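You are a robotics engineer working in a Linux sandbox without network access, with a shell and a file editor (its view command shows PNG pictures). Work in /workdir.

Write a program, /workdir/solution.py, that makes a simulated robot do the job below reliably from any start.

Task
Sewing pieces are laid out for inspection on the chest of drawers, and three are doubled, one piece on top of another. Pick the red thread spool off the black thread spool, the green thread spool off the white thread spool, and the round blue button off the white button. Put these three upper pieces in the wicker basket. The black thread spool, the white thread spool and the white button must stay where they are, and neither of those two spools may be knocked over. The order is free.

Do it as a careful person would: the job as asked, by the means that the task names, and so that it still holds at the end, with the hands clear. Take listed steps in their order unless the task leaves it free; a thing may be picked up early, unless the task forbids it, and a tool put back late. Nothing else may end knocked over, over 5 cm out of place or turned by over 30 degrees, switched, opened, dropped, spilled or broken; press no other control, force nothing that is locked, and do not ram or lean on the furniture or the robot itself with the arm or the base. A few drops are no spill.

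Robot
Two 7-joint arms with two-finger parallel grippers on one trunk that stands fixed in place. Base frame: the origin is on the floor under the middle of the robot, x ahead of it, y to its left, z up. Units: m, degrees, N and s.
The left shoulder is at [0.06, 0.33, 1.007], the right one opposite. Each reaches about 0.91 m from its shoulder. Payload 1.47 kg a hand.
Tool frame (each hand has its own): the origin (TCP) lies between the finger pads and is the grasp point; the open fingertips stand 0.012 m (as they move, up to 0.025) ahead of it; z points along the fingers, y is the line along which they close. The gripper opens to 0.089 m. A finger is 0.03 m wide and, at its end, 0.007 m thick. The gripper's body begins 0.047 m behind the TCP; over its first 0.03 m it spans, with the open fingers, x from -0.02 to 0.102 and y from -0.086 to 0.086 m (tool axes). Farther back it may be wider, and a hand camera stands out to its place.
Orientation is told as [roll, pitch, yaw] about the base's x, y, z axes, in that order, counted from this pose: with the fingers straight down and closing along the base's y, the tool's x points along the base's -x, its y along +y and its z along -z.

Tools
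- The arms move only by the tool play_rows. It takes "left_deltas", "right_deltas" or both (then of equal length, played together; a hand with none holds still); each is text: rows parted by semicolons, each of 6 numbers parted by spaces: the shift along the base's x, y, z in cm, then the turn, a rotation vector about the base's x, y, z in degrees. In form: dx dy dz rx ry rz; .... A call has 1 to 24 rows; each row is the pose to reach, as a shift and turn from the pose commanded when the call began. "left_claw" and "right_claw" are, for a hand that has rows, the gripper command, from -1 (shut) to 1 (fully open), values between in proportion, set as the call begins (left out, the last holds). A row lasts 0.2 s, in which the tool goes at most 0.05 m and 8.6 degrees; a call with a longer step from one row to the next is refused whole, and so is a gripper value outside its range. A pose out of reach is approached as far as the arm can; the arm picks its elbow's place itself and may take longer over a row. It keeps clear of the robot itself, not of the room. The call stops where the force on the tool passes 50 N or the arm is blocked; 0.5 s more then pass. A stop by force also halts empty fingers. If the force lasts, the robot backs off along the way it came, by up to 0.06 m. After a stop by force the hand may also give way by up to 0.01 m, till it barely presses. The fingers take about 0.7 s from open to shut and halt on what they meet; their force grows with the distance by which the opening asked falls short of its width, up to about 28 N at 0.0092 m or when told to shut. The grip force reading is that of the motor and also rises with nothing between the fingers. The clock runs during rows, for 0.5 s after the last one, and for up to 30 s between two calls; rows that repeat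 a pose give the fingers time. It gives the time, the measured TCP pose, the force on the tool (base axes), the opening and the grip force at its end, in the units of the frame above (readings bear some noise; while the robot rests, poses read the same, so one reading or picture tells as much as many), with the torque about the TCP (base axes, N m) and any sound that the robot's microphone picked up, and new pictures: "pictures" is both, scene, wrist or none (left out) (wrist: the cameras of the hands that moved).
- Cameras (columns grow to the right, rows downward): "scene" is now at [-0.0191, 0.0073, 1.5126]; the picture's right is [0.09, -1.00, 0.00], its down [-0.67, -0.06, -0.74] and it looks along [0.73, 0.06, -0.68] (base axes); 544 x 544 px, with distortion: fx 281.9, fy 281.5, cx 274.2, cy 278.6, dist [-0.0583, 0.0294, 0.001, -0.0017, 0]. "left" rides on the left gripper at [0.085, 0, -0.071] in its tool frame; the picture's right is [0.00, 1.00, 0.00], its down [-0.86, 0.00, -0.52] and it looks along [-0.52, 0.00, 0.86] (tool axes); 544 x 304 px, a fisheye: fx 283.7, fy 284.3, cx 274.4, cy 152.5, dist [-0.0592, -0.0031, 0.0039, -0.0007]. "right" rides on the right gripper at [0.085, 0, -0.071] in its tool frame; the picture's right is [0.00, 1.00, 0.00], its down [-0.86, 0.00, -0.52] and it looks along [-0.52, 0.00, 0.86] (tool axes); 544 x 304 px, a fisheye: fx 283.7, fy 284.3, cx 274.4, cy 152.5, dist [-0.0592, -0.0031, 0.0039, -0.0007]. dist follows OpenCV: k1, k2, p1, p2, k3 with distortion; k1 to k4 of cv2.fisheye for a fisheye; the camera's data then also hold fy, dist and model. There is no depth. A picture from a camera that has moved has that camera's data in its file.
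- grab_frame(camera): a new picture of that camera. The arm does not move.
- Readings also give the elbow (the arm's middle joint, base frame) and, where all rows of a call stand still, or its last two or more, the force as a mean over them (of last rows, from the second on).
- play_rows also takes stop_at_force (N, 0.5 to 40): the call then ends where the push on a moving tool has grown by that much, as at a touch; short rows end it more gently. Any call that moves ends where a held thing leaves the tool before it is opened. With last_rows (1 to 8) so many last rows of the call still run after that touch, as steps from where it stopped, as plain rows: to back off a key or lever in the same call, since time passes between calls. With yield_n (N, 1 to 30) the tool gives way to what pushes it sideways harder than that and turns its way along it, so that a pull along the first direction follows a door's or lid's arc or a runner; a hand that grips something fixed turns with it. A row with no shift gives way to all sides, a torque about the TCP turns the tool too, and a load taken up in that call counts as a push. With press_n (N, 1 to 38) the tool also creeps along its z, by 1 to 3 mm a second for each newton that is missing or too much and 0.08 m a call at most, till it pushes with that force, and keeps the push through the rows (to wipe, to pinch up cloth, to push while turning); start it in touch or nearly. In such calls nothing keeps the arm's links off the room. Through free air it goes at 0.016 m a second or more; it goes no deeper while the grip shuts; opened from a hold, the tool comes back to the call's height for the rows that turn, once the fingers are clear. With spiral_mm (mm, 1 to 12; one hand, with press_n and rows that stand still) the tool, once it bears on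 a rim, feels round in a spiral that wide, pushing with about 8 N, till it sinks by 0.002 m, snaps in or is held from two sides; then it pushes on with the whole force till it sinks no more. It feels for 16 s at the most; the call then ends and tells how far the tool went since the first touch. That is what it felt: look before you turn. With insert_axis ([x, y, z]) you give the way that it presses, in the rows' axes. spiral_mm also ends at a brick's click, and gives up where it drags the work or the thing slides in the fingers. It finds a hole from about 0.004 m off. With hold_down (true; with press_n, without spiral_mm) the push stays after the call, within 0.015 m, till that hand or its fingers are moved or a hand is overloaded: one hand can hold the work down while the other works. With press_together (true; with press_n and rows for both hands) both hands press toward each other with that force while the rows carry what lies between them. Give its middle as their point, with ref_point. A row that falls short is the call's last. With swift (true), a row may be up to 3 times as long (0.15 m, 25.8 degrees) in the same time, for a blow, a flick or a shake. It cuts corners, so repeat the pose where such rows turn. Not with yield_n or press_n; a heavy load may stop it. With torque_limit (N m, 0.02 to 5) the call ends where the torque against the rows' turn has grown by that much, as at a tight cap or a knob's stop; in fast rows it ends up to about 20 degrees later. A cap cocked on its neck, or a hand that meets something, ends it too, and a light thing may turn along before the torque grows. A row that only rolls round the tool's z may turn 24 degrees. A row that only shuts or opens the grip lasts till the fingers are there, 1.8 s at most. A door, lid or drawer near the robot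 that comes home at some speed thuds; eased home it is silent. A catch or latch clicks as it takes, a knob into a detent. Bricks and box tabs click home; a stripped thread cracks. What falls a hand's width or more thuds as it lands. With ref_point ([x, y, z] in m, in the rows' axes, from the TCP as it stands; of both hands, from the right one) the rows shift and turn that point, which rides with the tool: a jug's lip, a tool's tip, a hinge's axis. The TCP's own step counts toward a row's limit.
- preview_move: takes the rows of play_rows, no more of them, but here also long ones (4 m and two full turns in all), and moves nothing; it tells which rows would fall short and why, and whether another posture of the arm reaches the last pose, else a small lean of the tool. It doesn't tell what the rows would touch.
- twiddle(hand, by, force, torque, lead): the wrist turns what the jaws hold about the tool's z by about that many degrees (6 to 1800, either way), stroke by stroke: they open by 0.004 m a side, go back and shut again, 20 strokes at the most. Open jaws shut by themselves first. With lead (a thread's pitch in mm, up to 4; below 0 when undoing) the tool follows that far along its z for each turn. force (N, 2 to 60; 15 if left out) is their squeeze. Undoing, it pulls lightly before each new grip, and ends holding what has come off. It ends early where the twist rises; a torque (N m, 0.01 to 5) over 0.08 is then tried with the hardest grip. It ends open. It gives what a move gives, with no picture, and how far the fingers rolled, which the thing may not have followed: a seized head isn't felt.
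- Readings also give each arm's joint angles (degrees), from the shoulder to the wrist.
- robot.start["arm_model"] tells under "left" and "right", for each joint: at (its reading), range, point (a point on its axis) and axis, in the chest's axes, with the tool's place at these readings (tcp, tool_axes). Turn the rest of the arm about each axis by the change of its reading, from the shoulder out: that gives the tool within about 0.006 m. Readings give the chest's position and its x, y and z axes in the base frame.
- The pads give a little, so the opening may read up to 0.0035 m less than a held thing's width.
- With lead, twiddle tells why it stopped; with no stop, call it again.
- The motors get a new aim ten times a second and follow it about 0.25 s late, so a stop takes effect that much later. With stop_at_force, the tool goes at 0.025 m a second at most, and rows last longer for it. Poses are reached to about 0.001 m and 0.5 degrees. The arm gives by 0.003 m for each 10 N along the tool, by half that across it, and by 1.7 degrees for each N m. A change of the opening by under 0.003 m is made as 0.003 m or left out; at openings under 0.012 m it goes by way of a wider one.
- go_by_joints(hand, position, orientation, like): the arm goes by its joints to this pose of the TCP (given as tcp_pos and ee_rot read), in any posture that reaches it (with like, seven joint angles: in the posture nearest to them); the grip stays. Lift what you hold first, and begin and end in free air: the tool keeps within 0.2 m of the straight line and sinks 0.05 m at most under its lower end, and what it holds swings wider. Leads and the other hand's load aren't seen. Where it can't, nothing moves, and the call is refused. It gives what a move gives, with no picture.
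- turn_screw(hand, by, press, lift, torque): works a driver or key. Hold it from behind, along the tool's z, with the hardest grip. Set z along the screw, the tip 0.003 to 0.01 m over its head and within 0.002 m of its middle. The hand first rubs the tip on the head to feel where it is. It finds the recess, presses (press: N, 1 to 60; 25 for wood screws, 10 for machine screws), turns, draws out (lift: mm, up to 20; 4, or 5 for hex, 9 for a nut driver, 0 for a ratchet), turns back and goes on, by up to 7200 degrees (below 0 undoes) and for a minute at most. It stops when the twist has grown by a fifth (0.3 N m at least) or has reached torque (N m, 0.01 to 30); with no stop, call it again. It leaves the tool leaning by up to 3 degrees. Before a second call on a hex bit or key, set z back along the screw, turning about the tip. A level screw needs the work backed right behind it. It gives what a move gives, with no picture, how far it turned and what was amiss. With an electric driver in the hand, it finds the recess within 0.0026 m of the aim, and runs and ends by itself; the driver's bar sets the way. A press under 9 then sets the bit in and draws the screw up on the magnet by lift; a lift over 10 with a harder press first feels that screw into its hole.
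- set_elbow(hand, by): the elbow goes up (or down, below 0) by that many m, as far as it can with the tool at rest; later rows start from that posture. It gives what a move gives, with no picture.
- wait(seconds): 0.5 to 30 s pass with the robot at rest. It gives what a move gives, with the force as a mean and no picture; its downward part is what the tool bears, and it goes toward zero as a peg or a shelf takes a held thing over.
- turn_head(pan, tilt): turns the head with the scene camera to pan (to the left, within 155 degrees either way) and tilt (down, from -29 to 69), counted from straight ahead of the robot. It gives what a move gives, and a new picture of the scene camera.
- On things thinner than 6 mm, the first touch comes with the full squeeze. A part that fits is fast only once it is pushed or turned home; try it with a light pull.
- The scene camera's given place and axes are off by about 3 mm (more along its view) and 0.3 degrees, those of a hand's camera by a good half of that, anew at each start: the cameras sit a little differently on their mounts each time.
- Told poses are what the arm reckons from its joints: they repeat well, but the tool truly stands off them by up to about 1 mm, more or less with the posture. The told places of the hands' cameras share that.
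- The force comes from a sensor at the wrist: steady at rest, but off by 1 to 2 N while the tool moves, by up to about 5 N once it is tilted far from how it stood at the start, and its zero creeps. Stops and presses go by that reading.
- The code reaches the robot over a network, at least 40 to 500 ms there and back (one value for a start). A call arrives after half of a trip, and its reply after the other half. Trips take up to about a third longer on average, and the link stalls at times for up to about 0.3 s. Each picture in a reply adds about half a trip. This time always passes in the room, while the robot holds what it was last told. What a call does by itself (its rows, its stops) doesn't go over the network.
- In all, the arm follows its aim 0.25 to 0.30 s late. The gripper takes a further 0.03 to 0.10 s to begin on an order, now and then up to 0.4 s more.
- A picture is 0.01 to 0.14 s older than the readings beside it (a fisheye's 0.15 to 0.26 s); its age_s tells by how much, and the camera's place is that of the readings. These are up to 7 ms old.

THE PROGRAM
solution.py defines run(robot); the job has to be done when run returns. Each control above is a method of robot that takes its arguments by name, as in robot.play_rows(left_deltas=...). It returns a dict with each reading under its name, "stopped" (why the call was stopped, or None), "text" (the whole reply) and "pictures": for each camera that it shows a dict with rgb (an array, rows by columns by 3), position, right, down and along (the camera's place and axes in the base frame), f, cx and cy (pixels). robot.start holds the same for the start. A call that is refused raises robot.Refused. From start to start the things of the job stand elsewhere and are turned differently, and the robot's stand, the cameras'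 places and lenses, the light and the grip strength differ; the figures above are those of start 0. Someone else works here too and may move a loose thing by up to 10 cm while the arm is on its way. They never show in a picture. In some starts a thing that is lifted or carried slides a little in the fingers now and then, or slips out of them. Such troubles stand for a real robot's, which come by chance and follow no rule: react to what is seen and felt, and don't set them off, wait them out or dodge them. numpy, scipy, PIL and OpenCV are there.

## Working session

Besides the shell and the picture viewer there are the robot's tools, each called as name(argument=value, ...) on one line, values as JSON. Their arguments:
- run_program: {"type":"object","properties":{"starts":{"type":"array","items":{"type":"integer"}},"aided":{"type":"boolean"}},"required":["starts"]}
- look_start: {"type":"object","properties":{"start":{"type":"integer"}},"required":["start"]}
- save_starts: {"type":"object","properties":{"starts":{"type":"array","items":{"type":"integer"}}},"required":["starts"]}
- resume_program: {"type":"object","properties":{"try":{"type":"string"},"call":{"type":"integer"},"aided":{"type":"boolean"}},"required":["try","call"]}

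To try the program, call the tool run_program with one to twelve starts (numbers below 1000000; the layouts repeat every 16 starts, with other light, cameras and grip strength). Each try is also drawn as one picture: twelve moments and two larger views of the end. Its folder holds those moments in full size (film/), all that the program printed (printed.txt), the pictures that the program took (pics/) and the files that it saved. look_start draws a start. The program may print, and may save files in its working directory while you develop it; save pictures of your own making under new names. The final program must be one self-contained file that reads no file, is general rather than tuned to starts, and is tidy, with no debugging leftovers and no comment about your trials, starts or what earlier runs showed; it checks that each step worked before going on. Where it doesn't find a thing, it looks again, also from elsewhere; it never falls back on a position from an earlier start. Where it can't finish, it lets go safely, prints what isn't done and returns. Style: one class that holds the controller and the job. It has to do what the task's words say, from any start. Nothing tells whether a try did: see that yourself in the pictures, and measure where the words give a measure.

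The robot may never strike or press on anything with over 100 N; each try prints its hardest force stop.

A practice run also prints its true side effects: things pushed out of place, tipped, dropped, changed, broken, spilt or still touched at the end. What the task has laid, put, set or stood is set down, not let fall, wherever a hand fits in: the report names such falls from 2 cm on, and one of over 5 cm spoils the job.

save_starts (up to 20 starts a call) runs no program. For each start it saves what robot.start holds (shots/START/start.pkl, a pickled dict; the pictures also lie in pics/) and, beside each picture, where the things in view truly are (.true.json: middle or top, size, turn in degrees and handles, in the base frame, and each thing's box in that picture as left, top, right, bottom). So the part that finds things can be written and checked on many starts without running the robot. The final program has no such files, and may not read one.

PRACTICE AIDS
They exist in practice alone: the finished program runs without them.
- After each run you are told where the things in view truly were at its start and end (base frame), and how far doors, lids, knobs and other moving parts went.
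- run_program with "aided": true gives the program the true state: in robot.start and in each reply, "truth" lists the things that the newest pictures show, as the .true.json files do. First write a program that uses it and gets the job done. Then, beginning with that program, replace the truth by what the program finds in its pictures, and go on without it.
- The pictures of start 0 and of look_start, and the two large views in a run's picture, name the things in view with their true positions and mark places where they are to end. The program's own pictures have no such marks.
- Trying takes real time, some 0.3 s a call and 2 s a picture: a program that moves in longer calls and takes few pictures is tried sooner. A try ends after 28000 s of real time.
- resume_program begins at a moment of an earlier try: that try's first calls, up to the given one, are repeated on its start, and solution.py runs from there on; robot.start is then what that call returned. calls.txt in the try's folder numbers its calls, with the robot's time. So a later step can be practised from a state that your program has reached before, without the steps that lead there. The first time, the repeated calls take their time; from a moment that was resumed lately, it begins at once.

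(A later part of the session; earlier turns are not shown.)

run_program(starts=[16,17,18,19,20,21,22,23,24,25,26,27], aided=true)

```text
start 16: the program ran to its end; ended at 109 s after 41 calls; force stops 0; side effects: none; picture: runs/011_start16/film.png
truly, at the start (base frame, m): button middle [0.537, -0.15, 0.955], turned 180.0 degrees; peg basket middle [0.641, 0.134, 0.99], turned -93.0 degrees; thread spool middle [0.657, -0.13, 1.014], turned 180.0 degrees; thread spool middle [0.657, -0.23, 1.014], turned 180.0 degrees; thread spool middle [0.657, -0.13, 0.971], turned 180.0 degrees; thread spool middle [0.657, -0.23, 0.971], turned -180.0 degrees; broken half button middle [0.559, -0.243, 0.952], turned -150.0 degrees; lint roller middle [0.577, -0.429, 0.976], turned -80.0 degrees; clothes peg middle [0.626, 0.09, 0.963], turned 89.0 degrees
truly, at the end (base frame, m): button middle [0.639, 0.133, 0.97], turned -151.0 degrees; peg basket middle [0.641, 0.134, 0.99], turned -94.0 degrees; thread spool middle [0.634, 0.091, 0.989], turned -167.0 degrees; thread spool middle [0.639, 0.175, 0.989], turned -123.0 degrees; thread spool middle [0.657, -0.13, 0.971], turned -180.0 degrees; thread spool middle [0.657, -0.23, 0.971], turned -180.0 degrees; button middle [0.537, -0.15, 0.952], turned -180.0 degrees; lint roller middle [0.577, -0.429, 0.976], turned -80.0 degrees; roll of the lint roller middle [0.586, -0.482, 0.976], turned to -0.0 degrees (shut 0.0, open 360.0); broken half button middle [0.559, -0.243, 0.952], turned -150.0 degrees; sprung jaw of the clothes peg middle [0.588, 0.19, 0.963], turned to -0.0 degrees (shut 0.0, open 16.0); clothes peg middle [0.598, 0.182, 0.963], turned 89.0 degrees; sprung jaw of the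 clothes peg middle [0.605, 0.188, 0.963], turned to -0.0 degrees (shut 0.0, open 16.0); button middle [0.657, -0.322, 0.952], turned -80.0 degrees; button middle [0.662, -0.352, 0.952], turned -130.0 degrees; sprung jaw of the clothes peg middle [0.614, 0.171, 0.963], turned to -0.0 degrees (shut 0.0, open 16.0)
truly, parts that move: roll of the lint roller turns from 0 (shut) to 360 (open) degrees: -0 at the start, -0 to -0 on the way, -0 at the end; sprung jaw of the clothes peg turns from 0 (shut) to 16 (open) degrees: -0 at the start, -0 to -0 on the way, -0 at the end; sprung jaw of the clothes peg turns from 0 (shut) to 16 (open) degrees: -0 at the start, -0 to -0 on the way, -0 at the end; sprung jaw of the clothes peg turns from 0 (shut) to 16 (open) degrees: -0 at the start, -0 to -0 on the way, -0 at the end; sprung jaw of the clothes peg turns from 0 (shut) to 16 (open) degrees: -0 at the start, -0 to -0 on the way, -0 at the end; sprung jaw of the clothes peg turns from 0 (shut) to 16 (open) degrees: -0 at the start, -0 to -0 on the way, -0 at the end; sprung jaw of the clothes peg turns from 0 (shut) to 16 (open) degrees: -0 at the start, -0 to -0 on the way, -0 at the end; sprung jaw of the clothes peg turns from 0 (shut) to 16 (open) degrees: -0 at the start, -0 to -0 on the way, -0 at the end
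Done: all three upper pieces are in the basket.

start 17: the program ran to its end; ended at 106 s after 42 calls; force stops 0; side effects: none; picture: runs/011_start17/film.png
truly, at the start (base frame, m): button middle [0.57, -0.052, 0.955], turned 180.0 degrees; peg basket middle [0.761, 0.138, 0.99], turned 81.0 degrees; thread spool middle [0.69, -0.032, 1.014], turned 180.0 degrees; thread spool middle [0.69, -0.132, 1.014], turned 180.0 degrees; thread spool middle [0.69, -0.032, 0.971], turned 180.0 degrees; thread spool middle [0.69, -0.132, 0.971], turned -180.0 degrees; broken half button middle [0.592, -0.145, 0.952], turned -150.0 degrees; lint roller middle [0.577, -0.429, 0.976], turned -80.0 degrees
truly, at the end (base frame, m): button middle [0.798, 0.159, 0.97], turned -157.0 degrees; peg basket middle [0.761, 0.138, 0.99], turned 81.0 degrees; thread spool middle [0.754, 0.141, 0.989], turned -92.0 degrees; thread spool middle [0.779, 0.092, 0.989], turned -161.0 degrees; thread spool middle [0.69, -0.032, 0.971], turned -180.0 degrees; thread spool middle [0.69, -0.132, 0.971], turned -180.0 degrees; button middle [0.57, -0.052, 0.952], turned 180.0 degrees; lint roller middle [0.577, -0.429, 0.976], turned -80.0 degrees; roll of the lint roller middle [0.586, -0.482, 0.976], turned to -0.0 degrees (shut 0.0, open 360.0); broken half button middle [0.592, -0.145, 0.952], turned -150.0 degrees; button middle [0.695, -0.254, 0.952], turned -130.0 degrees; button middle [0.69, -0.224, 0.952], turned -80.0 degrees; clothes peg middle [0.729, 0.184, 0.963], turned -99.0 degrees; thread spool middle [0.79, -0.475, 1.431], turned -60.0 degrees; sprung jaw of the clothes peg middle [0.738, 0.18, 0.963], turned to -0.0 degrees (shut 0.0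, open 16.0); clothes peg middle [0.746, 0.185, 0.963], turned -97.0 degrees
truly, parts that move: roll of the lint roller turns from 0 (shut) to 360 (open) degrees: -0 at the start, -0 to -0 on the way, -0 at the end; sprung jaw of the clothes peg turns from 0 (shut) to 16 (open) degrees: -0 at the start, -0 to -0 on the way, -0 at the end; sprung jaw of the clothes peg turns from 0 (shut) to 16 (open) degrees: -0 at the start, -0 to -0 on the way, -0 at the end; sprung jaw of the clothes peg turns from 0 (shut) to 16 (open) degrees: -0 at the start, -0 to -0 on the way, -0 at the end; sprung jaw of the clothes peg turns from 0 (shut) to 16 (open) degrees: -0 at the start, -0 to -0 on the way, -0 at the end; sprung jaw of the clothes peg turns from 0 (shut) to 16 (open) degrees: -0 at the start, -0 to -0 on the way, -0 at the end; sprung jaw of the clothes peg turns from 0 (shut) to 16 (open) degrees: -0 at the start, -0 to -0 on the way, -0 at the end; top chest drawer slides from 0 (shut) to 343 (open) mm: 0 at the start, 0 to 0 on the way, 0 at the end
Done: all three upper pieces are in the basket.

start 18: the program ran to its end; ended at 107 s after 44 calls; force stops 0; side effects: none; picture: runs/011_start18/film.png
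truly, at the start (base frame, m): button middle [0.57, -0.013, 0.955], turned 180.0 degrees; peg basket middle [0.657, 0.157, 0.99], turned 169.0 degrees; thread spool middle [0.69, 0.007, 1.014], turned 180.0 degrees; thread spool middle [0.69, -0.093, 1.014], turned 180.0 degrees; thread spool middle [0.69, 0.007, 0.971], turned 180.0 degrees; thread spool middle [0.69, -0.093, 0.971], turned -180.0 degrees; broken half button middle [0.592, -0.106, 0.952], turned -150.0 degrees; lint roller middle [0.577, -0.379, 0.976], turned -80.0 degrees; button middle [0.69, -0.185, 0.952], turned -80.0 degrees
truly, at the end (base frame, m): peg basket middle [0.657, 0.157, 0.99], turned 169.0 degrees; thread spool middle [0.633, 0.163, 0.989], turned 175.0 degrees; thread spool middle [0.67, 0.158, 0.989], turned -161.0 degrees; thread spool middle [0.69, 0.007, 0.971], turned -180.0 degrees; thread spool middle [0.69, -0.093, 0.971], turned 180.0 degrees; button middle [0.57, -0.013, 0.952], turned -180.0 degrees; lint roller middle [0.577, -0.379, 0.976], turned -80.0 degrees; roll of the lint roller middle [0.586, -0.432, 0.976], turned to -0.0 degrees (shut 0.0, open 360.0); sprung jaw of the clothes peg middle [0.62, 0.229, 0.963], turned to -0.0 degrees (shut 0.0, open 16.0); clothes peg middle [0.624, 0.221, 0.963], turned 168.0 degrees; sprung jaw of the clothes peg middle [0.612, 0.212, 0.963], turned to -0.0 degrees (shut 0.0, open 16.0); clothes peg middle [0.617, 0.205, 0.963], turned 170.0 degrees; clothes peg middle [0.618, 0.194, 0.963], turned -12.0 degrees; sprung jaw of the clothes peg middle [0.623, 0.186, 0.963], turned to -0.0 degrees (shut 0.0, open 16.0); clothes peg middle [0.616, 0.177, 0.963], turned -8.0 degrees; sprung jaw of the clothes peg middle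 [0.62, 0.169, 0.963], turned to -0.0 degrees (shut 0.0, open 16.0)
truly, parts that move: roll of the lint roller turns from 0 (shut) to 360 (open) degrees: -0 at the start, -0 to -0 on the way, -0 at the end; sprung jaw of the clothes peg turns from 0 (shut) to 16 (open) degrees: -0 at the start, -0 to -0 on the way, -0 at the end; sprung jaw of the clothes peg turns from 0 (shut) to 16 (open) degrees: -0 at the start, -0 to -0 on the way, -0 at the end; sprung jaw of the clothes peg turns from 0 (shut) to 16 (open) degrees: -0 at the start, -0 to -0 on the way, -0 at the end; sprung jaw of the clothes peg turns from 0 (shut) to 16 (open) degrees: -0 at the start, -0 to -0 on the way, -0 at the end; sprung jaw of the clothes peg turns from 0 (shut) to 16 (open) degrees: -0 at the start, -0 to -0 on the way, -0 at the end; sprung jaw of the clothes peg turns from 0 (shut) to 16 (open) degrees: -0 at the start, -0 to -0 on the way, -0 at the end; sprung jaw of the clothes peg turns from 0 (shut) to 16 (open) degrees: -0 at the start, -0 to -0 on the way, -0 at the end
Done: all three upper pieces are in the basket.

start 19: the program ran to its end; ended at 104 s after 39 calls; force stops 0; side effects: none; picture: runs/011_start19/film.png
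truly, at the start (base frame, m): button middle [0.532, -0.15, 0.955], turned 180.0 degrees; peg basket middle [0.708, 0.105, 0.99], turned 148.0 degrees; thread spool middle [0.652, -0.13, 1.014], turned 180.0 degrees; thread spool middle [0.652, -0.23, 1.014], turned 180.0 degrees; thread spool middle [0.652, -0.13, 0.971], turned 180.0 degrees; thread spool middle [0.652, -0.23, 0.971], turned 180.0 degrees; clothes peg middle [0.653, 0.093, 0.963], turned -32.0 degrees; sprung jaw of the clothes peg middle [0.66, 0.1, 0.963], turned to -0.0 degrees (shut 0.0, open 16.0); clothes peg middle [0.659, 0.109, 0.963], turned -30.0 degrees; sprung jaw of the clothes peg middle [0.67, 0.114, 0.963], turned to -0.0 degrees (shut 0.0, open 16.0); clothes peg middle [0.669, 0.123, 0.963], turned -33.0 degrees; broken half button middle [0.554, -0.243, 0.952], turned -150.0 degrees; sprung jaw of the clothes peg middle [0.678, 0.129, 0.963], turned to -0.0 degrees (shut 0.0, open 16.0); clothes peg middle [0.677, 0.138, 0.963], turned -30.0 degrees; clothes peg middle [0.688, 0.164, 0.963], turned 149.0 degrees; sprung jaw of the clothes peg middle [0.687, 0.144, 0.963], turned to -0.0 degrees (shut 0.0, open 16.0)
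truly, at the end (base frame, m): button middle [0.673, 0.141, 0.97], turned 173.0 degrees; peg basket middle [0.708, 0.105, 0.99], turned 148.0 degrees; thread spool middle [0.719, 0.1, 0.977], turned -134.0 degrees; thread spool middle [0.75, 0.077, 0.989], turned -161.0 degrees; thread spool middle [0.652, -0.13, 0.971], turned -180.0 degrees; thread spool middle [0.652, -0.23, 0.971], turned -180.0 degrees; button middle [0.532, -0.15, 0.952], turned -180.0 degrees; lint roller middle [0.577, -0.429, 0.976], turned -80.0 degrees; roll of the lint roller middle [0.586, -0.482, 0.976], turned to -0.0 degrees (shut 0.0, open 360.0); broken half button middle [0.554, -0.243, 0.952], turned -150.0 degrees; button middle [0.657, -0.352, 0.952], turned -130.0 degrees; button middle [0.652, -0.322, 0.952], turned -80.0 degrees; sprung jaw of the clothes peg middle [0.687, 0.173, 0.963], turned to -0.0 degrees (shut 0.0, open 16.0); clothes peg middle [0.688, 0.164, 0.963], turned 149.0 degrees; clothes peg middle [0.701, 0.176, 0.963], turned 146.0 degrees; sprung jaw of the clothes peg middle [0.7, 0.185, 0.963], turned to -0.0 degrees (shut 0.0, open 16.0)
truly, parts that move: sprung jaw of the clothes peg turns from 0 (shut) to 16 (open) degrees: -0 at the start, -0 to -0 on the way, -0 at the end; sprung jaw of the clothes peg turns from 0 (shut) to 16 (open) degrees: -0 at the start, -0 to -0 on the way, -0 at the end; sprung jaw of the clothes peg turns from 0 (shut) to 16 (open) degrees: -0 at the start, -0 to -0 on the way, -0 at the end; sprung jaw of the clothes peg turns from 0 (shut) to 16 (open) degrees: -0 at the start, -0 to -0 on the way, -0 at the end; roll of the lint roller turns from 0 (shut) to 360 (open) degrees: -0 at the start, -0 to -0 on the way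, -0 at the end; sprung jaw of the clothes peg turns from 0 (shut) to 16 (open) degrees: -0 at the start, -0 to -0 on the way, -0 at the end; sprung jaw of the clothes peg turns from 0 (shut) to 16 (open) degrees: -0 at the start, -0 to -0 on the way, -0 at the end; sprung jaw of the clothes peg turns from 0 (shut) to 16 (open) degrees: -0 at the start, -0 to -0 on the way, -0 at the end
Setback: the blue button slipped out of the fingers
Done: all three upper pieces are in the basket.

start 20: the program ran to its end; ended at 118 s after 40 calls; force stops 0; side effects: none; picture: runs/011_start20/film.png
truly, at the start (base frame, m): button middle [0.611, -0.1, 0.955], turned 180.0 degrees; peg basket middle [0.583, 0.148, 0.99], turned -94.0 degrees; thread spool middle [0.731, -0.08, 1.014], turned 180.0 degrees; thread spool middle [0.731, -0.18, 1.014], turned 180.0 degrees; thread spool middle [0.731, -0.08, 0.971], turned 180.0 degrees; thread spool middle [0.731, -0.18, 0.971], turned 180.0 degrees; lint roller middle [0.577, -0.379, 0.976], turned -80.0 degrees; clothes peg middle [0.551, 0.105, 0.963], turned 85.0 degrees; sprung jaw of the clothes peg middle [0.559, 0.11, 0.963], turned to -0.0 degrees (shut 0.0, open 16.0); sprung jaw of the clothes peg middle [0.556, 0.185, 0.963], turned to -0.0 degrees (shut 0.0, open 16.0); clothes peg middle [0.568, 0.104, 0.963], turned 89.0 degrees; clothes peg middle [0.563, 0.19, 0.963], turned -91.0 degrees; sprung jaw of the clothes peg middle [0.575, 0.11, 0.963], turned to -0.0 degrees (shut 0.0, open 16.0); sprung jaw of the clothes peg middle [0.573, 0.183, 0.963], turned to -0.0 degrees (shut 0.0, open 16.0); clothes peg middle [0.585, 0.105, 0.963], turned 85.0 degrees; broken half button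 middle [0.633, -0.193, 0.952], turned -150.0 degrees
truly, at the end (base frame, m): button middle [0.584, 0.147, 0.97], turned -161.0 degrees; peg basket middle [0.583, 0.148, 0.99], turned -94.0 degrees; thread spool middle [0.574, 0.104, 0.989], turned -173.0 degrees; thread spool middle [0.579, 0.193, 0.989], turned -179.0 degrees; thread spool middle [0.731, -0.08, 0.971], turned 180.0 degrees; thread spool middle [0.731, -0.18, 0.971], turned 180.0 degrees; button middle [0.612, -0.099, 0.952], turned 180.0 degrees; lint roller middle [0.577, -0.379, 0.976], turned -80.0 degrees; roll of the lint roller middle [0.586, -0.432, 0.976], turned to -0.0 degrees (shut 0.0, open 360.0); clothes peg middle [0.523, 0.199, 0.963], turned 87.0 degrees; sprung jaw of the clothes peg middle [0.53, 0.204, 0.963], turned to -0.0 degrees (shut 0.0, open 16.0); clothes peg middle [0.54, 0.196, 0.963], turned 88.0 degrees; sprung jaw of the clothes peg middle [0.547, 0.202, 0.963], turned to -0.0 degrees (shut 0.0, open 16.0); sprung jaw of the clothes peg middle [0.556, 0.185, 0.963], turned to -0.0 degrees (shut 0.0, open 16.0); clothes peg middle [0.563, 0.19, 0.963], turned -91.0 degrees; sprung jaw of the clothes peg middle [0.573, 0.183, 0.963], turned to -0.0 degrees (shut 0.0, open 16.0)
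truly, parts that move: sprung jaw of the clothes peg turns from 0 (shut) to 16 (open) degrees: -0 at the start, -0 to -0 on the way, -0 at the end; sprung jaw of the clothes peg turns from 0 (shut) to 16 (open) degrees: -0 at the start, -0 to -0 on the way, -0 at the end; sprung jaw of the clothes peg turns from 0 (shut) to 16 (open) degrees: -0 at the start, -0 to -0 on the way, -0 at the end; sprung jaw of the clothes peg turns from 0 (shut) to 16 (open) degrees: -0 at the start, -0 to -0 on the way, -0 at the end; roll of the lint roller turns from 0 (shut) to 360 (open) degrees: -0 at the start, -0 to -0 on the way, -0 at the end; sprung jaw of the clothes peg turns from 0 (shut) to 16 (open) degrees: -0 at the start, -0 to -0 on the way, -0 at the end; sprung jaw of the clothes peg turns from 0 (shut) to 16 (open) degrees: -0 at the start, -0 to -0 on the way, -0 at the end; sprung jaw of the clothes peg turns from 0 (shut) to 16 (open) degrees: -0 at the start, -0 to -0 on the way, -0 at the end
Done: all three upper pieces are in the basket.

start 21: the program ran to its end; ended at 117 s after 43 calls; force stops 0; side effects: none; picture: runs/011_start21/film.png
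truly, at the start (base frame, m): button middle [0.57, -0.043, 0.955], turned 180.0 degrees; peg basket middle [0.689, 0.171, 0.99], turned 150.0 degrees; thread spool middle [0.69, -0.023, 1.014], turned 180.0 degrees; thread spool middle [0.69, -0.123, 1.014], turned 180.0 degrees; thread spool middle [0.69, -0.023, 0.971], turned 180.0 degrees; thread spool middle [0.69, -0.123, 0.971], turned 180.0 degrees; broken half button middle [0.592, -0.136, 0.952], turned -150.0 degrees; lint roller middle [0.577, -0.379, 0.976], turned -80.0 degrees; button middle [0.69, -0.215, 0.952], turned -80.0 degrees; roll of the lint roller middle [0.586, -0.432, 0.976], turned to -0.0 degrees (shut 0.0, open 360.0); button middle [0.695, -0.245, 0.952], turned -130.0 degrees
truly, at the end (base frame, m): button middle [0.669, 0.183, 0.97], turned -174.0 degrees; peg basket middle [0.689, 0.171, 0.99], turned 150.0 degrees; thread spool middle [0.718, 0.152, 0.989], turned -154.0 degrees; thread spool middle [0.757, 0.168, 0.989], turned -142.0 degrees; thread spool middle [0.69, -0.023, 0.972], turned 180.0 degrees; thread spool middle [0.69, -0.123, 0.971], turned 180.0 degrees; button middle [0.57, -0.043, 0.952], turned -180.0 degrees; lint roller middle [0.577, -0.379, 0.976], turned -80.0 degrees; roll of the lint roller middle [0.586, -0.432, 0.976], turned to -0.0 degrees (shut 0.0, open 360.0); clothes peg middle [0.667, 0.229, 0.963], turned 151.0 degrees; sprung jaw of the clothes peg middle [0.665, 0.238, 0.963], turned to -0.0 degrees (shut 0.0, open 16.0); clothes peg middle [0.679, 0.242, 0.963], turned 149.0 degrees; sprung jaw of the clothes peg middle [0.678, 0.25, 0.963], turned to -0.0 degrees (shut 0.0, open 16.0); sprung jaw of the clothes peg middle [0.666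, 0.209, 0.963], turned to -0.0 degrees (shut 0.0, open 16.0); clothes peg middle [0.664, 0.218, 0.963], turned -31.0 degrees; clothes peg middle [0.657, 0.203, 0.963], turned -27.0 degrees
truly, parts that move: roll of the lint roller turns from 0 (shut) to 360 (open) degrees: -0 at the start, -0 to -0 on the way, -0 at the end; sprung jaw of the clothes peg turns from 0 (shut) to 16 (open) degrees: -0 at the start, -0 to -0 on the way, -0 at the end; sprung jaw of the clothes peg turns from 0 (shut) to 16 (open) degrees: -0 at the start, -0 to -0 on the way, -0 at the end; sprung jaw of the clothes peg turns from 0 (shut) to 16 (open) degrees: -0 at the start, -0 to -0 on the way, -0 at the end; sprung jaw of the clothes peg turns from 0 (shut) to 16 (open) degrees: -0 at the start, -0 to -0 on the way, -0 at the end; sprung jaw of the clothes peg turns from 0 (shut) to 16 (open) degrees: -0 at the start, -0 to -0 on the way, -0 at the end; sprung jaw of the clothes peg turns from 0 (shut) to 16 (open) degrees: -0 at the start, -0 to -0 on the way, -0 at the end; sprung jaw of the clothes peg turns from 0 (shut) to 16 (open) degrees: -0 at the start, -0 to -0 on the way, -0 at the end
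Done: all three upper pieces are in the basket.

start 22: the program ran to its end; ended at 135 s after 50 calls; force stops 0; side effects: none; picture: runs/011_start22/film.png
truly, at the start (base frame, m): button middle [0.563, -0.1, 0.955], turned 180.0 degrees; peg basket middle [0.686, 0.202, 0.99], turned 159.0 degrees; thread spool middle [0.683, -0.08, 1.014], turned 180.0 degrees; thread spool middle [0.683, -0.18, 1.014], turned 180.0 degrees; thread spool middle [0.683, -0.08, 0.971], turned 180.0 degrees; thread spool middle [0.683, -0.18, 0.971], turned 180.0 degrees; broken half button middle [0.585, -0.193, 0.952], turned -150.0 degrees; sprung jaw of the clothes peg middle [0.637, 0.171, 0.963], turned to -0.0 degrees (shut 0.0, open 16.0); clothes peg middle [0.634, 0.179, 0.963], turned -21.0 degrees; sprung jaw of the clothes peg middle [0.64, 0.188, 0.963], turned to -0.0 degrees (shut 0.0, open 16.0); clothes peg middle [0.637, 0.196, 0.963], turned -19.0 degrees; sprung jaw of the clothes peg middle [0.647, 0.204, 0.963], turned to -0.0 degrees (shut 0.0, open 16.0); clothes peg middle [0.645, 0.212, 0.963], turned -22.0 degrees; sprung jaw of the clothes peg middle [0.652, 0.22, 0.963], turned to -0.0 degrees (shut 0.0, open 16.0); clothes peg middle [0.649, 0.229, 0.963], turned -19.0 degrees; clothes peg middle [0.655, 0.256, 0.963], turned 160.0 degrees
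truly, at the end (base frame, m): button middle [0.662, 0.209, 0.97], turned -86.0 degrees; peg basket middle [0.686, 0.202, 0.99], turned 159.0 degrees; thread spool middle [0.72, 0.186, 0.989], turned -160.0 degrees; thread spool middle [0.689, 0.173, 0.978], turned -102.0 degrees; thread spool middle [0.683, -0.08, 0.971], turned 180.0 degrees; thread spool middle [0.683, -0.18, 0.971], turned -180.0 degrees; button middle [0.564, -0.098, 0.952], turned -180.0 degrees; lint roller middle [0.627, -0.379, 0.976], turned -80.0 degrees; roll of the lint roller middle [0.636, -0.432, 0.976], turned to -0.0 degrees (shut 0.0, open 360.0); clothes peg middle [0.655, 0.256, 0.963], turned 160.0 degrees; sprung jaw of the clothes peg middle [0.652, 0.264, 0.963], turned to -0.0 degrees (shut 0.0, open 16.0); clothes peg middle [0.665, 0.27, 0.963], turned 158.0 degrees; sprung jaw of the clothes peg middle [0.663, 0.279, 0.963], turned to -0.0 degrees (shut 0.0, open 16.0); clothes peg middle [0.655, 0.245, 0.963], turned -22.0 degrees; sprung jaw of the clothes peg middle [0.658, 0.236, 0.963], turned to -0.0 degrees (shut 0.0, open 16.0); clothes peg middle [0.649, 0.229, 0.963], turned -19.0 degrees
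truly, parts that move: sprung jaw of the clothes peg turns from 0 (shut) to 16 (open) degrees: -0 at the start, -0 to -0 on the way, -0 at the end; sprung jaw of the clothes peg turns from 0 (shut) to 16 (open) degrees: -0 at the start, -0 to -0 on the way, -0 at the end; sprung jaw of the clothes peg turns from 0 (shut) to 16 (open) degrees: -0 at the start, -0 to -0 on the way, -0 at the end; sprung jaw of the clothes peg turns from 0 (shut) to 16 (open) degrees: -0 at the start, -0 to -0 on the way, -0 at the end; roll of the lint roller turns from 0 (shut) to 360 (open) degrees: -0 at the start, -0 to -0 on the way, -0 at the end; sprung jaw of the clothes peg turns from 0 (shut) to 16 (open) degrees: -0 at the start, -0 to -0 on the way, -0 at the end; sprung jaw of the clothes peg turns from 0 (shut) to 16 (open) degrees: -0 at the start, -0 to -0 on the way, -0 at the end; sprung jaw of the clothes peg turns from 0 (shut) to 16 (open) degrees: -0 at the start, -0 to -0 on the way, -0 at the end
Setback: stopped in row 4 (left hand): the held thing left the tool; the commanded pose is now the measured one
Done: all three upper pieces are in the basket.

start 23: the program ran to its end; ended at 104 s after 40 calls; force stops 0; side effects: none; picture: runs/011_start23/film.png
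truly, at the start (base frame, m): button middle [0.57, 0.03, 0.955], turned 180.0 degrees; peg basket middle [0.65, 0.22, 0.99], turned -180.0 degrees; thread spool middle [0.69, 0.05, 1.014], turned 180.0 degrees; thread spool middle [0.69, -0.05, 1.014], turned 180.0 degrees; thread spool middle [0.69, 0.05, 0.971], turned 180.0 degrees; thread spool middle [0.69, -0.05, 0.971], turned -180.0 degrees; broken half button middle [0.592, -0.063, 0.952], turned -150.0 degrees; lint roller middle [0.577, -0.379, 0.976], turned -80.0 degrees; button middle [0.69, -0.142, 0.952], turned -80.0 degrees; button middle [0.695, -0.172, 0.952], turned -130.0 degrees
truly, at the end (base frame, m): button middle [0.676, 0.192, 0.97], turned 167.0 degrees; peg basket middle [0.65, 0.22, 0.99], turned -180.0 degrees; thread spool middle [0.681, 0.221, 0.989], turned -168.0 degrees; thread spool middle [0.594, 0.225, 0.989], turned -159.0 degrees; thread spool middle [0.69, 0.05, 0.971], turned -180.0 degrees; thread spool middle [0.69, -0.051, 0.971], turned -180.0 degrees; button middle [0.57, 0.03, 0.952], turned -180.0 degrees; lint roller middle [0.577, -0.379, 0.976], turned -80.0 degrees; roll of the lint roller middle [0.586, -0.432, 0.976], turned to -0.0 degrees (shut 0.0, open 360.0); sprung jaw of the clothes peg middle [0.6, 0.284, 0.963], turned to -0.0 degrees (shut 0.0, open 16.0); sprung jaw of the clothes peg middle [0.596, 0.266, 0.963], turned to -0.0 degrees (shut 0.0, open 16.0); clothes peg middle [0.606, 0.277, 0.963], turned 179.0 degrees; clothes peg middle [0.602, 0.259, 0.963], turned -179.0 degrees; clothes peg middle [0.605, 0.249, 0.963], turned -1.0 degrees; sprung jaw of the clothes peg middle [0.611, 0.242, 0.963], turned to -0.0 degrees (shut 0.0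, open 16.0); clothes peg middle [0.606, 0.232, 0.963], turned 2.0 degrees
truly, parts that move: roll of the lint roller turns from 0 (shut) to 360 (open) degrees: -0 at the start, -0 to -0 on the way, -0 at the end; sprung jaw of the clothes peg turns from 0 (shut) to 16 (open) degrees: -0 at the start, -0 to -0 on the way, -0 at the end; sprung jaw of the clothes peg turns from 0 (shut) to 16 (open) degrees: -0 at the start, -0 to -0 on the way, -0 at the end; sprung jaw of the clothes peg turns from 0 (shut) to 16 (open) degrees: -0 at the start, -0 to -0 on the way, -0 at the end; sprung jaw of the clothes peg turns from 0 (shut) to 16 (open) degrees: -0 at the start, -0 to -0 on the way, -0 at the end; sprung jaw of the clothes peg turns from 0 (shut) to 16 (open) degrees: -0 at the start, -0 to -0 on the way, -0 at the end; sprung jaw of the clothes peg turns from 0 (shut) to 16 (open) degrees: -0 at the start, -0 to -0 on the way, -0 at the end; sprung jaw of the clothes peg turns from 0 (shut) to 16 (open) degrees: -0 at the start, -0 to -0 on the way, -0 at the end
Done: all three upper pieces are in the basket.

start 24: the program ran to its end; ended at 107 s after 38 calls; force stops 0; side effects: none; picture: runs/011_start24/film.png
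truly, at the start (base frame, m): button middle [0.57, -0.023, 0.955], turned 180.0 degrees; peg basket middle [0.589, 0.168, 0.99], turned 178.0 degrees; thread spool middle [0.69, -0.003, 1.014], turned 180.0 degrees; thread spool middle [0.69, -0.103, 1.014], turned 180.0 degrees; thread spool middle [0.69, -0.003, 0.971], turned 180.0 degrees; thread spool middle [0.69, -0.103, 0.971], turned -180.0 degrees; sprung jaw of the clothes peg middle [0.535, 0.114, 0.963], turned to -0.0 degrees (shut 0.0, open 16.0); clothes peg middle [0.541, 0.107, 0.963], turned 179.0 degrees; sprung jaw of the clothes peg middle [0.55, 0.14, 0.963], turned to -0.0 degrees (shut 0.0, open 16.0); clothes peg middle [0.544, 0.147, 0.963], turned 1.0 degrees; sprung jaw of the clothes peg middle [0.553, 0.123, 0.963], turned to -0.0 degrees (shut 0.0, open 16.0); clothes peg middle [0.548, 0.13, 0.963], turned -2.0 degrees; sprung jaw of the clothes peg middle [0.552, 0.157, 0.963], turned to -0.0 degrees (shut 0.0, open 16.0); clothes peg middle [0.542, 0.209, 0.963], turned 179.0 degrees; clothes peg middle [0.546, 0.164, 0.963], turned -3.0 degrees; sprung jaw of the clothes peg middle [0.551, 0.174, 0.963], turned to -0.0 degrees (shut 0.0, open 16.0)
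truly, at the end (base frame, m): button middle [0.582, 0.107, 0.968], turned 176.0 degrees; peg basket middle [0.589, 0.168, 0.99], turned 178.0 degrees; thread spool middle [0.636, 0.17, 0.989], turned -146.0 degrees; thread spool middle [0.533, 0.173, 0.989], turned -154.0 degrees; thread spool middle [0.69, -0.003, 0.971], turned 180.0 degrees; thread spool middle [0.69, -0.103, 0.971], turned 180.0 degrees; button middle [0.57, -0.023, 0.952], turned -180.0 degrees; lint roller middle [0.577, -0.379, 0.976], turned -80.0 degrees; roll of the lint roller middle [0.586, -0.432, 0.976], turned to -0.0 degrees (shut 0.0, open 360.0); sprung jaw of the clothes peg middle [0.541, 0.233, 0.963], turned to -0.0 degrees (shut 0.0, open 16.0); clothes peg middle [0.547, 0.226, 0.963], turned 177.0 degrees; sprung jaw of the clothes peg middle [0.536, 0.216, 0.963], turned to -0.0 degrees (shut 0.0, open 16.0); clothes peg middle [0.542, 0.209, 0.963], turned 179.0 degrees; clothes peg middle [0.545, 0.198, 0.963], turned -3.0 degrees; sprung jaw of the clothes peg middle [0.551, 0.191, 0.963], turned to -0.0 degrees (shut 0.0, open 16.0); clothes peg middle [0.545, 0.181, 0.963], turned 1.0 degrees
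truly, parts that move: sprung jaw of the clothes peg turns from 0 (shut) to 16 (open) degrees: -0 at the start, -0 to -0 on the way, -0 at the end; sprung jaw of the clothes peg turns from 0 (shut) to 16 (open) degrees: -0 at the start, -0 to -0 on the way, -0 at the end; sprung jaw of the clothes peg turns from 0 (shut) to 16 (open) degrees: -0 at the start, -0 to -0 on the way, -0 at the end; sprung jaw of the clothes peg turns from 0 (shut) to 16 (open) degrees: -0 at the start, -0 to -0 on the way, -0 at the end; sprung jaw of the clothes peg turns from 0 (shut) to 16 (open) degrees: -0 at the start, -0 to -0 on the way, -0 at the end; sprung jaw of the clothes peg turns from 0 (shut) to 16 (open) degrees: -0 at the start, -0 to -0 on the way, -0 at the end; sprung jaw of the clothes peg turns from 0 (shut) to 16 (open) degrees: -0 at the start, -0 to -0 on the way, -0 at the end; sprung jaw of the clothes peg turns from 0 (shut) to 16 (open) degrees: -0 at the start, -0 to -0 on the way, -0 at the end
Setback: the blue button slipped out of the fingers
Done: all three upper pieces are in the basket.

start 25: the program ran to its end; ended at 110 s after 40 calls; force stops 0; side effects: none; picture: runs/011_start25/film.png
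truly, at the start (base frame, m): button middle [0.57, -0.074, 0.955], turned 180.0 degrees; peg basket middle [0.647, 0.175, 0.99], turned -161.0 degrees; thread spool middle [0.69, -0.054, 1.014], turned 180.0 degrees; thread spool middle [0.69, -0.154, 1.014], turned 180.0 degrees; thread spool middle [0.69, -0.054, 0.971], turned 180.0 degrees; thread spool middle [0.69, -0.154, 0.971], turned 180.0 degrees; sprung jaw of the clothes peg middle [0.581, 0.2, 0.963], turned to -0.0 degrees (shut 0.0, open 16.0); clothes peg middle [0.589, 0.196, 0.963], turned -160.0 degrees; clothes peg middle [0.587, 0.214, 0.963], turned -162.0 degrees; sprung jaw of the clothes peg middle [0.579, 0.218, 0.963], turned to -0.0 degrees (shut 0.0, open 16.0); clothes peg middle [0.595, 0.187, 0.963], turned 18.0 degrees; sprung jaw of the clothes peg middle [0.603, 0.183, 0.963], turned to -0.0 degrees (shut 0.0, open 16.0); clothes peg middle [0.601, 0.171, 0.963], turned 22.0 degrees; sprung jaw of the clothes peg middle [0.609, 0.167, 0.963], turned to -0.0 degrees (shut 0.0, open 16.0); clothes peg middle [0.609, 0.156, 0.963], turned 18.0 degrees; sprung jaw of the clothes peg middle [0.616, 0.151, 0.963], turned to -0.0 degrees (shut 0.0, open 16.0)
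truly, at the end (base frame, m): button middle [0.65, 0.172, 0.97], turned -173.0 degrees; peg basket middle [0.647, 0.175, 0.99], turned -161.0 degrees; thread spool middle [0.688, 0.19, 0.989], turned 169.0 degrees; thread spool middle [0.595, 0.159, 0.989], turned -160.0 degrees; thread spool middle [0.69, -0.054, 0.971], turned -180.0 degrees; thread spool middle [0.69, -0.154, 0.971], turned 180.0 degrees; button middle [0.57, -0.074, 0.952], turned 180.0 degrees; lint roller middle [0.577, -0.379, 0.976], turned -80.0 degrees; roll of the lint roller middle [0.586, -0.432, 0.976], turned to -0.0 degrees (shut 0.0, open 360.0); sprung jaw of the clothes peg middle [0.581, 0.2, 0.963], turned to -0.0 degrees (shut 0.0, open 16.0); clothes peg middle [0.589, 0.196, 0.963], turned -160.0 degrees; clothes peg middle [0.595, 0.187, 0.963], turned 18.0 degrees; sprung jaw of the clothes peg middle [0.603, 0.183, 0.963], turned to -0.0 degrees (shut 0.0, open 16.0); clothes peg middle [0.601, 0.171, 0.963], turned 22.0 degrees; sprung jaw of the clothes peg middle [0.609, 0.167, 0.963], turned to -0.0 degrees (shut 0.0, open 16.0); clothes peg middle [0.671, 0.25, 0.963], turned 20.0 degrees
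truly, parts that move: sprung jaw of the clothes peg turns from 0 (shut) to 16 (open) degrees: -0 at the start, -0 to -0 on the way, -0 at the end; sprung jaw of the clothes peg turns from 0 (shut) to 16 (open) degrees: -0 at the start, -0 to -0 on the way, -0 at the end; sprung jaw of the clothes peg turns from 0 (shut) to 16 (open) degrees: -0 at the start, -0 to -0 on the way, -0 at the end; sprung jaw of the clothes peg turns from 0 (shut) to 16 (open) degrees: -0 at the start, -0 to -0 on the way, -0 at the end; sprung jaw of the clothes peg turns from 0 (shut) to 16 (open) degrees: -0 at the start, -0 to -0 on the way, -0 at the end; roll of the lint roller turns from 0 (shut) to 360 (open) degrees: -0 at the start, -0 to -0 on the way, -0 at the end; sprung jaw of the clothes peg turns from 0 (shut) to 16 (open) degrees: -0 at the start, -0 to -0 on the way, -0 at the end; sprung jaw of the clothes peg turns from 0 (shut) to 16 (open) degrees: -0 at the start, -0 to -0 on the way, -0 at the end
Done: all three upper pieces are in the basket.

start 26: the program ran to its end; ended at 124 s after 43 calls; force stops 0; side effects: none; picture: runs/011_start26/film.png
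truly, at the start (base frame, m): button middle [0.57, -0.005, 0.955], turned 180.0 degrees; peg basket middle [0.656, 0.166, 0.99], turned 14.0 degrees; thread spool middle [0.69, 0.015, 1.014], turned 180.0 degrees; thread spool middle [0.69, -0.085, 1.014], turned 180.0 degrees; thread spool middle [0.69, 0.015, 0.971], turned 180.0 degrees; thread spool middle [0.69, -0.085, 0.971], turned -180.0 degrees; broken half button middle [0.592, -0.098, 0.952], turned -150.0 degrees
truly, at the end (base frame, m): button middle [0.635, 0.159, 0.97], turned -149.0 degrees; peg basket middle [0.656, 0.166, 0.99], turned 14.0 degrees; thread spool middle [0.678, 0.177, 0.989], turned 177.0 degrees; thread spool middle [0.709, 0.179, 0.989], turned -144.0 degrees; thread spool middle [0.69, 0.015, 0.971], turned -180.0 degrees; thread spool middle [0.69, -0.085, 0.971], turned 180.0 degrees; button middle [0.57, -0.005, 0.952], turned 180.0 degrees; lint roller middle [0.577, -0.429, 0.976], turned -80.0 degrees; roll of the lint roller middle [0.586, -0.482, 0.976], turned to -0.0 degrees (shut 0.0, open 360.0); sprung jaw of the clothes peg middle [0.597, 0.217, 0.963], turned to -0.0 degrees (shut 0.0, open 16.0); clothes peg middle [0.604, 0.212, 0.963], turned -164.0 degrees; sprung jaw of the clothes peg middle [0.592, 0.198, 0.963], turned to -0.0 degrees (shut 0.0, open 16.0); clothes peg middle [0.6, 0.193, 0.963], turned -166.0 degrees; sprung jaw of the clothes peg middle [0.6, 0.183, 0.963], turned to -0.0 degrees (shut 0.0, open 16.0); clothes peg middle [0.607, 0.178, 0.963], turned -168.0 degrees; sprung jaw of the clothes peg middle [0.608, 0.167, 0.963], turned to -0.0 degrees (shut 0.0, open 16.0)
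truly, parts that move: roll of the lint roller turns from 0 (shut) to 360 (open) degrees: -0 at the start, -0 to -0 on the way, -0 at the end; sprung jaw of the clothes peg turns from 0 (shut) to 16 (open) degrees: -0 at the start, -0 to -0 on the way, -0 at the end; sprung jaw of the clothes peg turns from 0 (shut) to 16 (open) degrees: -0 at the start, -0 to -0 on the way, -0 at the end; sprung jaw of the clothes peg turns from 0 (shut) to 16 (open) degrees: -0 at the start, -0 to -0 on the way, -0 at the end; sprung jaw of the clothes peg turns from 0 (shut) to 16 (open) degrees: -0 at the start, -0 to -0 on the way, -0 at the end; sprung jaw of the clothes peg turns from 0 (shut) to 16 (open) degrees: -0 at the start, -0 to -0 on the way, -0 at the end; sprung jaw of the clothes peg turns from 0 (shut) to 16 (open) degrees: -0 at the start, -0 to -0 on the way, -0 at the end; sprung jaw of the clothes peg turns from 0 (shut) to 16 (open) degrees: -0 at the start, -0 to -0 on the way, -0 at the end
Done: all three upper pieces are in the basket.

start 27: the program ran to its end; ended at 114 s after 41 calls; force stops 0; side effects: none; picture: runs/011_start27/film.png
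truly, at the start (base frame, m): button middle [0.57, -0.1, 0.955], turned 180.0 degrees; peg basket middle [0.656, 0.187, 0.99], turned 52.0 degrees; thread spool middle [0.69, -0.08, 1.014], turned 180.0 degrees; thread spool middle [0.69, -0.18, 1.014], turned 180.0 degrees; thread spool middle [0.69, -0.08, 0.971], turned 180.0 degrees; thread spool middle [0.69, -0.18, 0.971], turned 180.0 degrees; broken half button middle [0.592, -0.193, 0.952], turned -150.0 degrees; lint roller middle [0.627, -0.379, 0.976], turned -80.0 degrees; sprung jaw of the clothes peg middle [0.601, 0.165, 0.963], turned to -0.0 degrees (shut 0.0, open 16.0); clothes peg middle [0.61, 0.165, 0.963], turned -130.0 degrees; sprung jaw of the clothes peg middle [0.618, 0.158, 0.963], turned to -0.0 degrees (shut 0.0, open 16.0); clothes peg middle [0.627, 0.158, 0.963], turned -128.0 degrees; clothes peg middle [0.636, 0.152, 0.963], turned 52.0 degrees
truly, at the end (base frame, m): button middle [0.659, 0.189, 0.97], turned -153.0 degrees; peg basket middle [0.656, 0.187, 0.99], turned 52.0 degrees; thread spool middle [0.677, 0.222, 0.989], turned -157.0 degrees; thread spool middle [0.615, 0.149, 0.989], turned -130.0 degrees; thread spool middle [0.69, -0.08, 0.971], turned -180.0 degrees; thread spool middle [0.69, -0.18, 0.971], turned 180.0 degrees; button middle [0.57, -0.1, 0.952], turned 180.0 degrees; lint roller middle [0.627, -0.379, 0.976], turned -80.0 degrees; roll of the lint roller middle [0.636, -0.432, 0.976], turned to -0.0 degrees (shut 0.0, open 360.0); clothes peg middle [0.635, 0.262, 0.963], turned 53.0 degrees; sprung jaw of the clothes peg middle [0.644, 0.262, 0.963], turned to -0.0 degrees (shut 0.0, open 16.0); clothes peg middle [0.65, 0.243, 0.963],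 turned -128.0 degrees; clothes peg middle [0.595, 0.173, 0.963], turned -127.0 degrees; sprung jaw of the clothes peg middle [0.601, 0.165, 0.963], turned to -0.0 degrees (shut 0.0, open 16.0); sprung jaw of the clothes peg middle [0.657, 0.235, 0.963], turned to -0.0 degrees (shut 0.0, open 16.0); clothes peg middle [0.61, 0.165, 0.963], turned -130.0 degrees
truly, parts that move: sprung jaw of the clothes peg turns from 0 (shut) to 16 (open) degrees: -0 at the start, -0 to -0 on the way, -0 at the end; sprung jaw of the clothes peg turns from 0 (shut) to 16 (open) degrees: -0 at the start, -0 to -0 on the way, -0 at the end; roll of the lint roller turns from 0 (shut) to 360 (open) degrees: -0 at the start, -0 to -0 on the way, -0 at the end; sprung jaw of the clothes peg turns from 0 (shut) to 16 (open) degrees: -0 at the start, -0 to -0 on the way, -0 at the end; sprung jaw of the clothes peg turns from 0 (shut) to 16 (open) degrees: -0 at the start, -0 to -0 on the way, -0 at the end; sprung jaw of the clothes peg turns from 0 (shut) to 16 (open) degrees: -0 at the start, -0 to -0 on the way, -0 at the end; sprung jaw of the clothes peg turns from 0 (shut) to 16 (open) degrees: -0 at the start, -0 to -0 on the way, -0 at the end; sprung jaw of the clothes peg turns from 0 (shut) to 16 (open) degrees: -0 at the start, -0 to -0 on the way, -0 at the end
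Done: all three upper pieces are in the basket.
```

```bash
cd /workdir/dev; for s in 19 22 24 18; do echo "== $s"; grep -v "basket \[" ../runs/011_start$s/debug.txt | cut -c1-170 | head -32; done
```

```text
== 19
        call 2 ['scene']
        call 3 ['scene', 'right', 'left']
survey 8.3 [  0.705   0.106 148.18 ] {'red': array([ 0.652 , -0.1275,  1.0057]), 'blue': array([ 0.5329, -0.1475,  0.9528]), 'green': array([ 0.6515, -0.2284,  1.0057])} 
    left 9.25 [  0.532  -0.146   0.979 -45.278   4.   ]
    right 17.66 [ 0.532 -0.148  0.979 36.1    2.   ]
pick blue left [  0.532  -0.146   0.979 -45.278   4.   ] True None
        call 4 ['right', 'left']
    aim 14.4 [ 0.5319 -0.15    0.9552] 0.7
touch 0.0001
level 0.0001
gripped 0.0217 [-0.1, 0.1, 0.0] [ 0.0003  0.0001  0.0003 -0.1221 -0.2   ]
        call 10 ['left']
        call 11 ['right', 'left']
drop [  0.663   0.132   0.995 -33.255  10.   ] [  0.705   0.106 148.18 ]
  STOP call 12 stopped in row 18 (left hand): the held thing left the tool; the commanded pose is now the measured one None
set down 0.0124
Setback: the blue button slipped out of the fingers
        call 14 ['scene', 'right', 'left']
survey 39.7 [  0.705   0.106 148.27 ] {'red': array([ 0.6519, -0.1277,  1.0056]), 'blue': array([0.6743, 0.1409, 0.968 ]), 'green': array([ 0.6513, -0.2282,  1.0052])} {'
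    left 7.97 [  0.652  -0.128   1.031 -37.716  35.   ]
    right 13.21 [ 0.652 -0.128  1.031 18.87  35.   ]
pick red left [  0.652  -0.128   1.031 -37.716  35.   ] True None
        call 15 ['right', 'left']
    aim 45.2 [ 0.6519 -0.1297  1.0145] 0.87
        call 16 ['left']
    aim 47.5 [ 0.6524 -0.1307  1.0145] 0.52
gripped 0.0273 [0.2, 0.2, 0.5] [ 0.0005 -0.0002  0.0001  0.1155 -0.1   ]
        call 20 ['left']
        call 21 ['right', 'left']
drop [  0.709   0.105   1.008 -19.148  20.   ] [  0.705   0.106 148.27 ]
set down -0.003
        call 25 ['left']
== 22
        call 2 ['scene']
        call 3 ['scene', 'right', 'left']
survey 8.5 [  0.687   0.201 158.216] {'green': array([ 0.6828, -0.1806,  1.0092]), 'blue': array([ 0.5643, -0.1   ,  0.9565]), 'red': array([ 0.6834, -0.08  ,  1.0091])} 
    left 9.32 [  0.564  -0.099   0.979 -55.444   2.   ]
    right inf [ 0.564 -0.101  0.979 39.525  2.   ]
pick blue left [  0.564  -0.099   0.979 -55.444   2.   ] True None
        call 4 ['right', 'left']
    aim 14.1 [ 0.5648 -0.101   0.9552] 0.76
touch -0.0
level 0.0003
gripped 0.0216 [0.1, 0.1, 1.0] [-0.     -0.0005  0.001   0.0477 -0.1   ]
  STOP call 11 stopped in row 4 (left hand): the held thing left the tool; the commanded pose is now the measured one None
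Setback: stopped in row 4 (left hand): the held thing left the tool; the commanded pose is now the measured one
        call 13 ['scene', 'right', 'left']
survey 31.7 [  0.687   0.201 158.163] {'green': array([ 0.6835, -0.1809,  1.009 ]), 'blue': array([ 0.5728, -0.1209,  0.9527]), 'red': array([ 0.6845, -0.0802,  1.0085])}
    left 18.96 [  0.573  -0.127   0.976 -86.318   4.   ]
    right inf [  0.579  -0.123   0.976 -22.813   6.   ]
pick blue left [  0.573  -0.127   0.976 -86.318   4.   ] False None
        call 14 ['right', 'left']
    aim 37.5 [ 0.5728 -0.1219  0.9518] 0.8
touch -0.0001
level -0.0003
gripped 0.0216 [0.2, -0.1, 1.4] [ 0.0005  0.0001  0.0004 -0.0816  0.1   ]
        call 19 ['left']
        call 20 ['right', 'left']
drop [ 0.667  0.212  0.996 18.831 10.   ] [  0.687   0.201 158.163]
set down 0.0007
        call 24 ['left']
        call 25 ['scene', 'right', 'left']
survey 68.3 [  0.689   0.201 158.846] {'green': array([ 0.6822, -0.18  ,  1.0081]), 'blue': array([0.6638, 0.2097, 0.968 ]), 'red': array([ 0.6842, -0.0802,  1.0087])} {'
    left 6.09 [  0.684  -0.08    1.031 -33.308  35.   ]
    right 22.33 [ 0.684 -0.08   1.031  6.816 35.   ]
== 24
        call 2 ['scene']
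        call 3 ['scene', 'right', 'left']
survey 8.8 [ 0.591  0.171 -1.912] {'green': array([ 0.6886, -0.1001,  1.0104]), 'red': array([ 0.6892, -0.0003,  1.0109]), 'blue': array([ 0.5709, -0.0199,  0.9576])} set
    left 8.05 [  0.57   -0.019   0.979 -34.415   2.   ]
    right 10.56 [ 0.569 -0.022  0.979 46.244  8.   ]
pick blue left [  0.57   -0.019   0.979 -34.415   2.   ] True None
        call 4 ['right', 'left']
    aim 14.9 [ 0.5714 -0.0224  0.9552] 0.66
touch -0.0
level -0.0002
gripped 0.0221 [0.0, 0.1, 0.3] [-0.0003 -0.0003  0.0001  0.1087 -0.2   ]
        call 10 ['left']
        call 11 ['right', 'left']
drop [ 0.587  0.171  0.995 -1.713 10.   ] [ 0.591  0.171 -1.912]
  STOP call 12 stopped in row 14 (left hand): the held thing left the tool; the commanded pose is now the measured one None
set down 0.0285
Setback: the blue button slipped out of the fingers
        call 14 ['scene', 'right', 'left']
survey 39.8 [ 0.592  0.171 -0.522] {'green': array([ 0.6894, -0.1002,  1.0097]), 'red': array([ 0.6903, -0.0002,  1.01  ]), 'blue': array([0.5854, 0.1076, 0.968 ])} {'blu
    left 5.43 [  0.69   -0.      1.031 -42.654  35.   ]
    right 6.67 [ 0.69  -0.     1.031 12.618 35.   ]
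pick red left [  0.69   -0.      1.031 -42.654  35.   ] True None
        call 15 ['right', 'left']
    aim 45.6 [ 0.6913 -0.0032  1.0145] 0.94
        call 16 ['left']
    aim 48.1 [ 0.6918 -0.0037  1.0145] 0.58
gripped 0.0271 [0.3, 0.2, 0.0] [ 0.      0.0008 -0.0004  0.0391  0.1003]
        call 20 ['left']
        call 21 ['right', 'left']
drop [ 0.657  0.17   1.008 -0.104 15.   ] [ 0.592  0.171 -0.522]
set down -0.0014
        call 25 ['left']
== 18
        call 2 ['scene']
        call 3 ['scene', 'right', 'left']
survey 8.4 [  0.658   0.16  -10.445] {'red': array([0.6905, 0.0088, 1.0069]), 'green': array([ 0.6891, -0.0913,  1.0072]), 'blue': array([ 0.5705, -0.0114,  0.9532])} set
    left 9.77 [  0.57   -0.011   0.979 -33.782   2.   ]
    right 13.57 [ 0.568 -0.013  0.979 31.949  8.   ]
pick blue left [  0.57   -0.011   0.979 -33.782   2.   ] True None
        call 4 ['right', 'left']
    aim 13.8 [ 0.57   -0.0124  0.9552] 0.67
touch 0.0003
level -0.0002
gripped 0.022 [0.2, 0.2, 0.2] [-0.0008 -0.0002  0.0001 -0.1183  0.3   ]
        call 13 ['left']
        call 14 ['right', 'left']
drop [  0.687   0.133   0.997 -48.073  35.   ] [  0.658   0.16  -10.445]
set down 0.0001
        call 18 ['left']
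        call 19 ['scene', 'right', 'left']
survey 45.2 [  0.658   0.16  -10.074] {'red': array([0.6908, 0.0104, 1.0055]), 'green': array([ 0.6893, -0.0914,  1.0065]), 'blue': array([0.6989, 0.1234, 0.968 ])} {'blu
    left 11.32 [  0.691   0.01    1.031 -86.883  35.   ]
    right 10.34 [ 0.691  0.01   1.031 58.332 35.   ]
pick red right [ 0.691  0.01   1.031 58.332 35.   ] True None
        call 20 ['right', 'left']
    aim 50.4 [0.6888 0.0064 1.0145] 0.87
        call 21 ['right']
    aim 52.6 [0.6888 0.0064 1.0145] 0.7
gripped 0.0274 [-0.2, -0.5, 1.0] [ 0.0002 -0.0001  0.0003 -0.0323 -0.3   ]
        call 25 ['right']
        call 26 ['right', 'left']
drop [ 0.634  0.166  1.007 55.778 30.   ] [  0.658   0.16  -10.074]
set down 0.0001
        call 30 ['right']
        call 31 ['scene', 'right', 'left']
```

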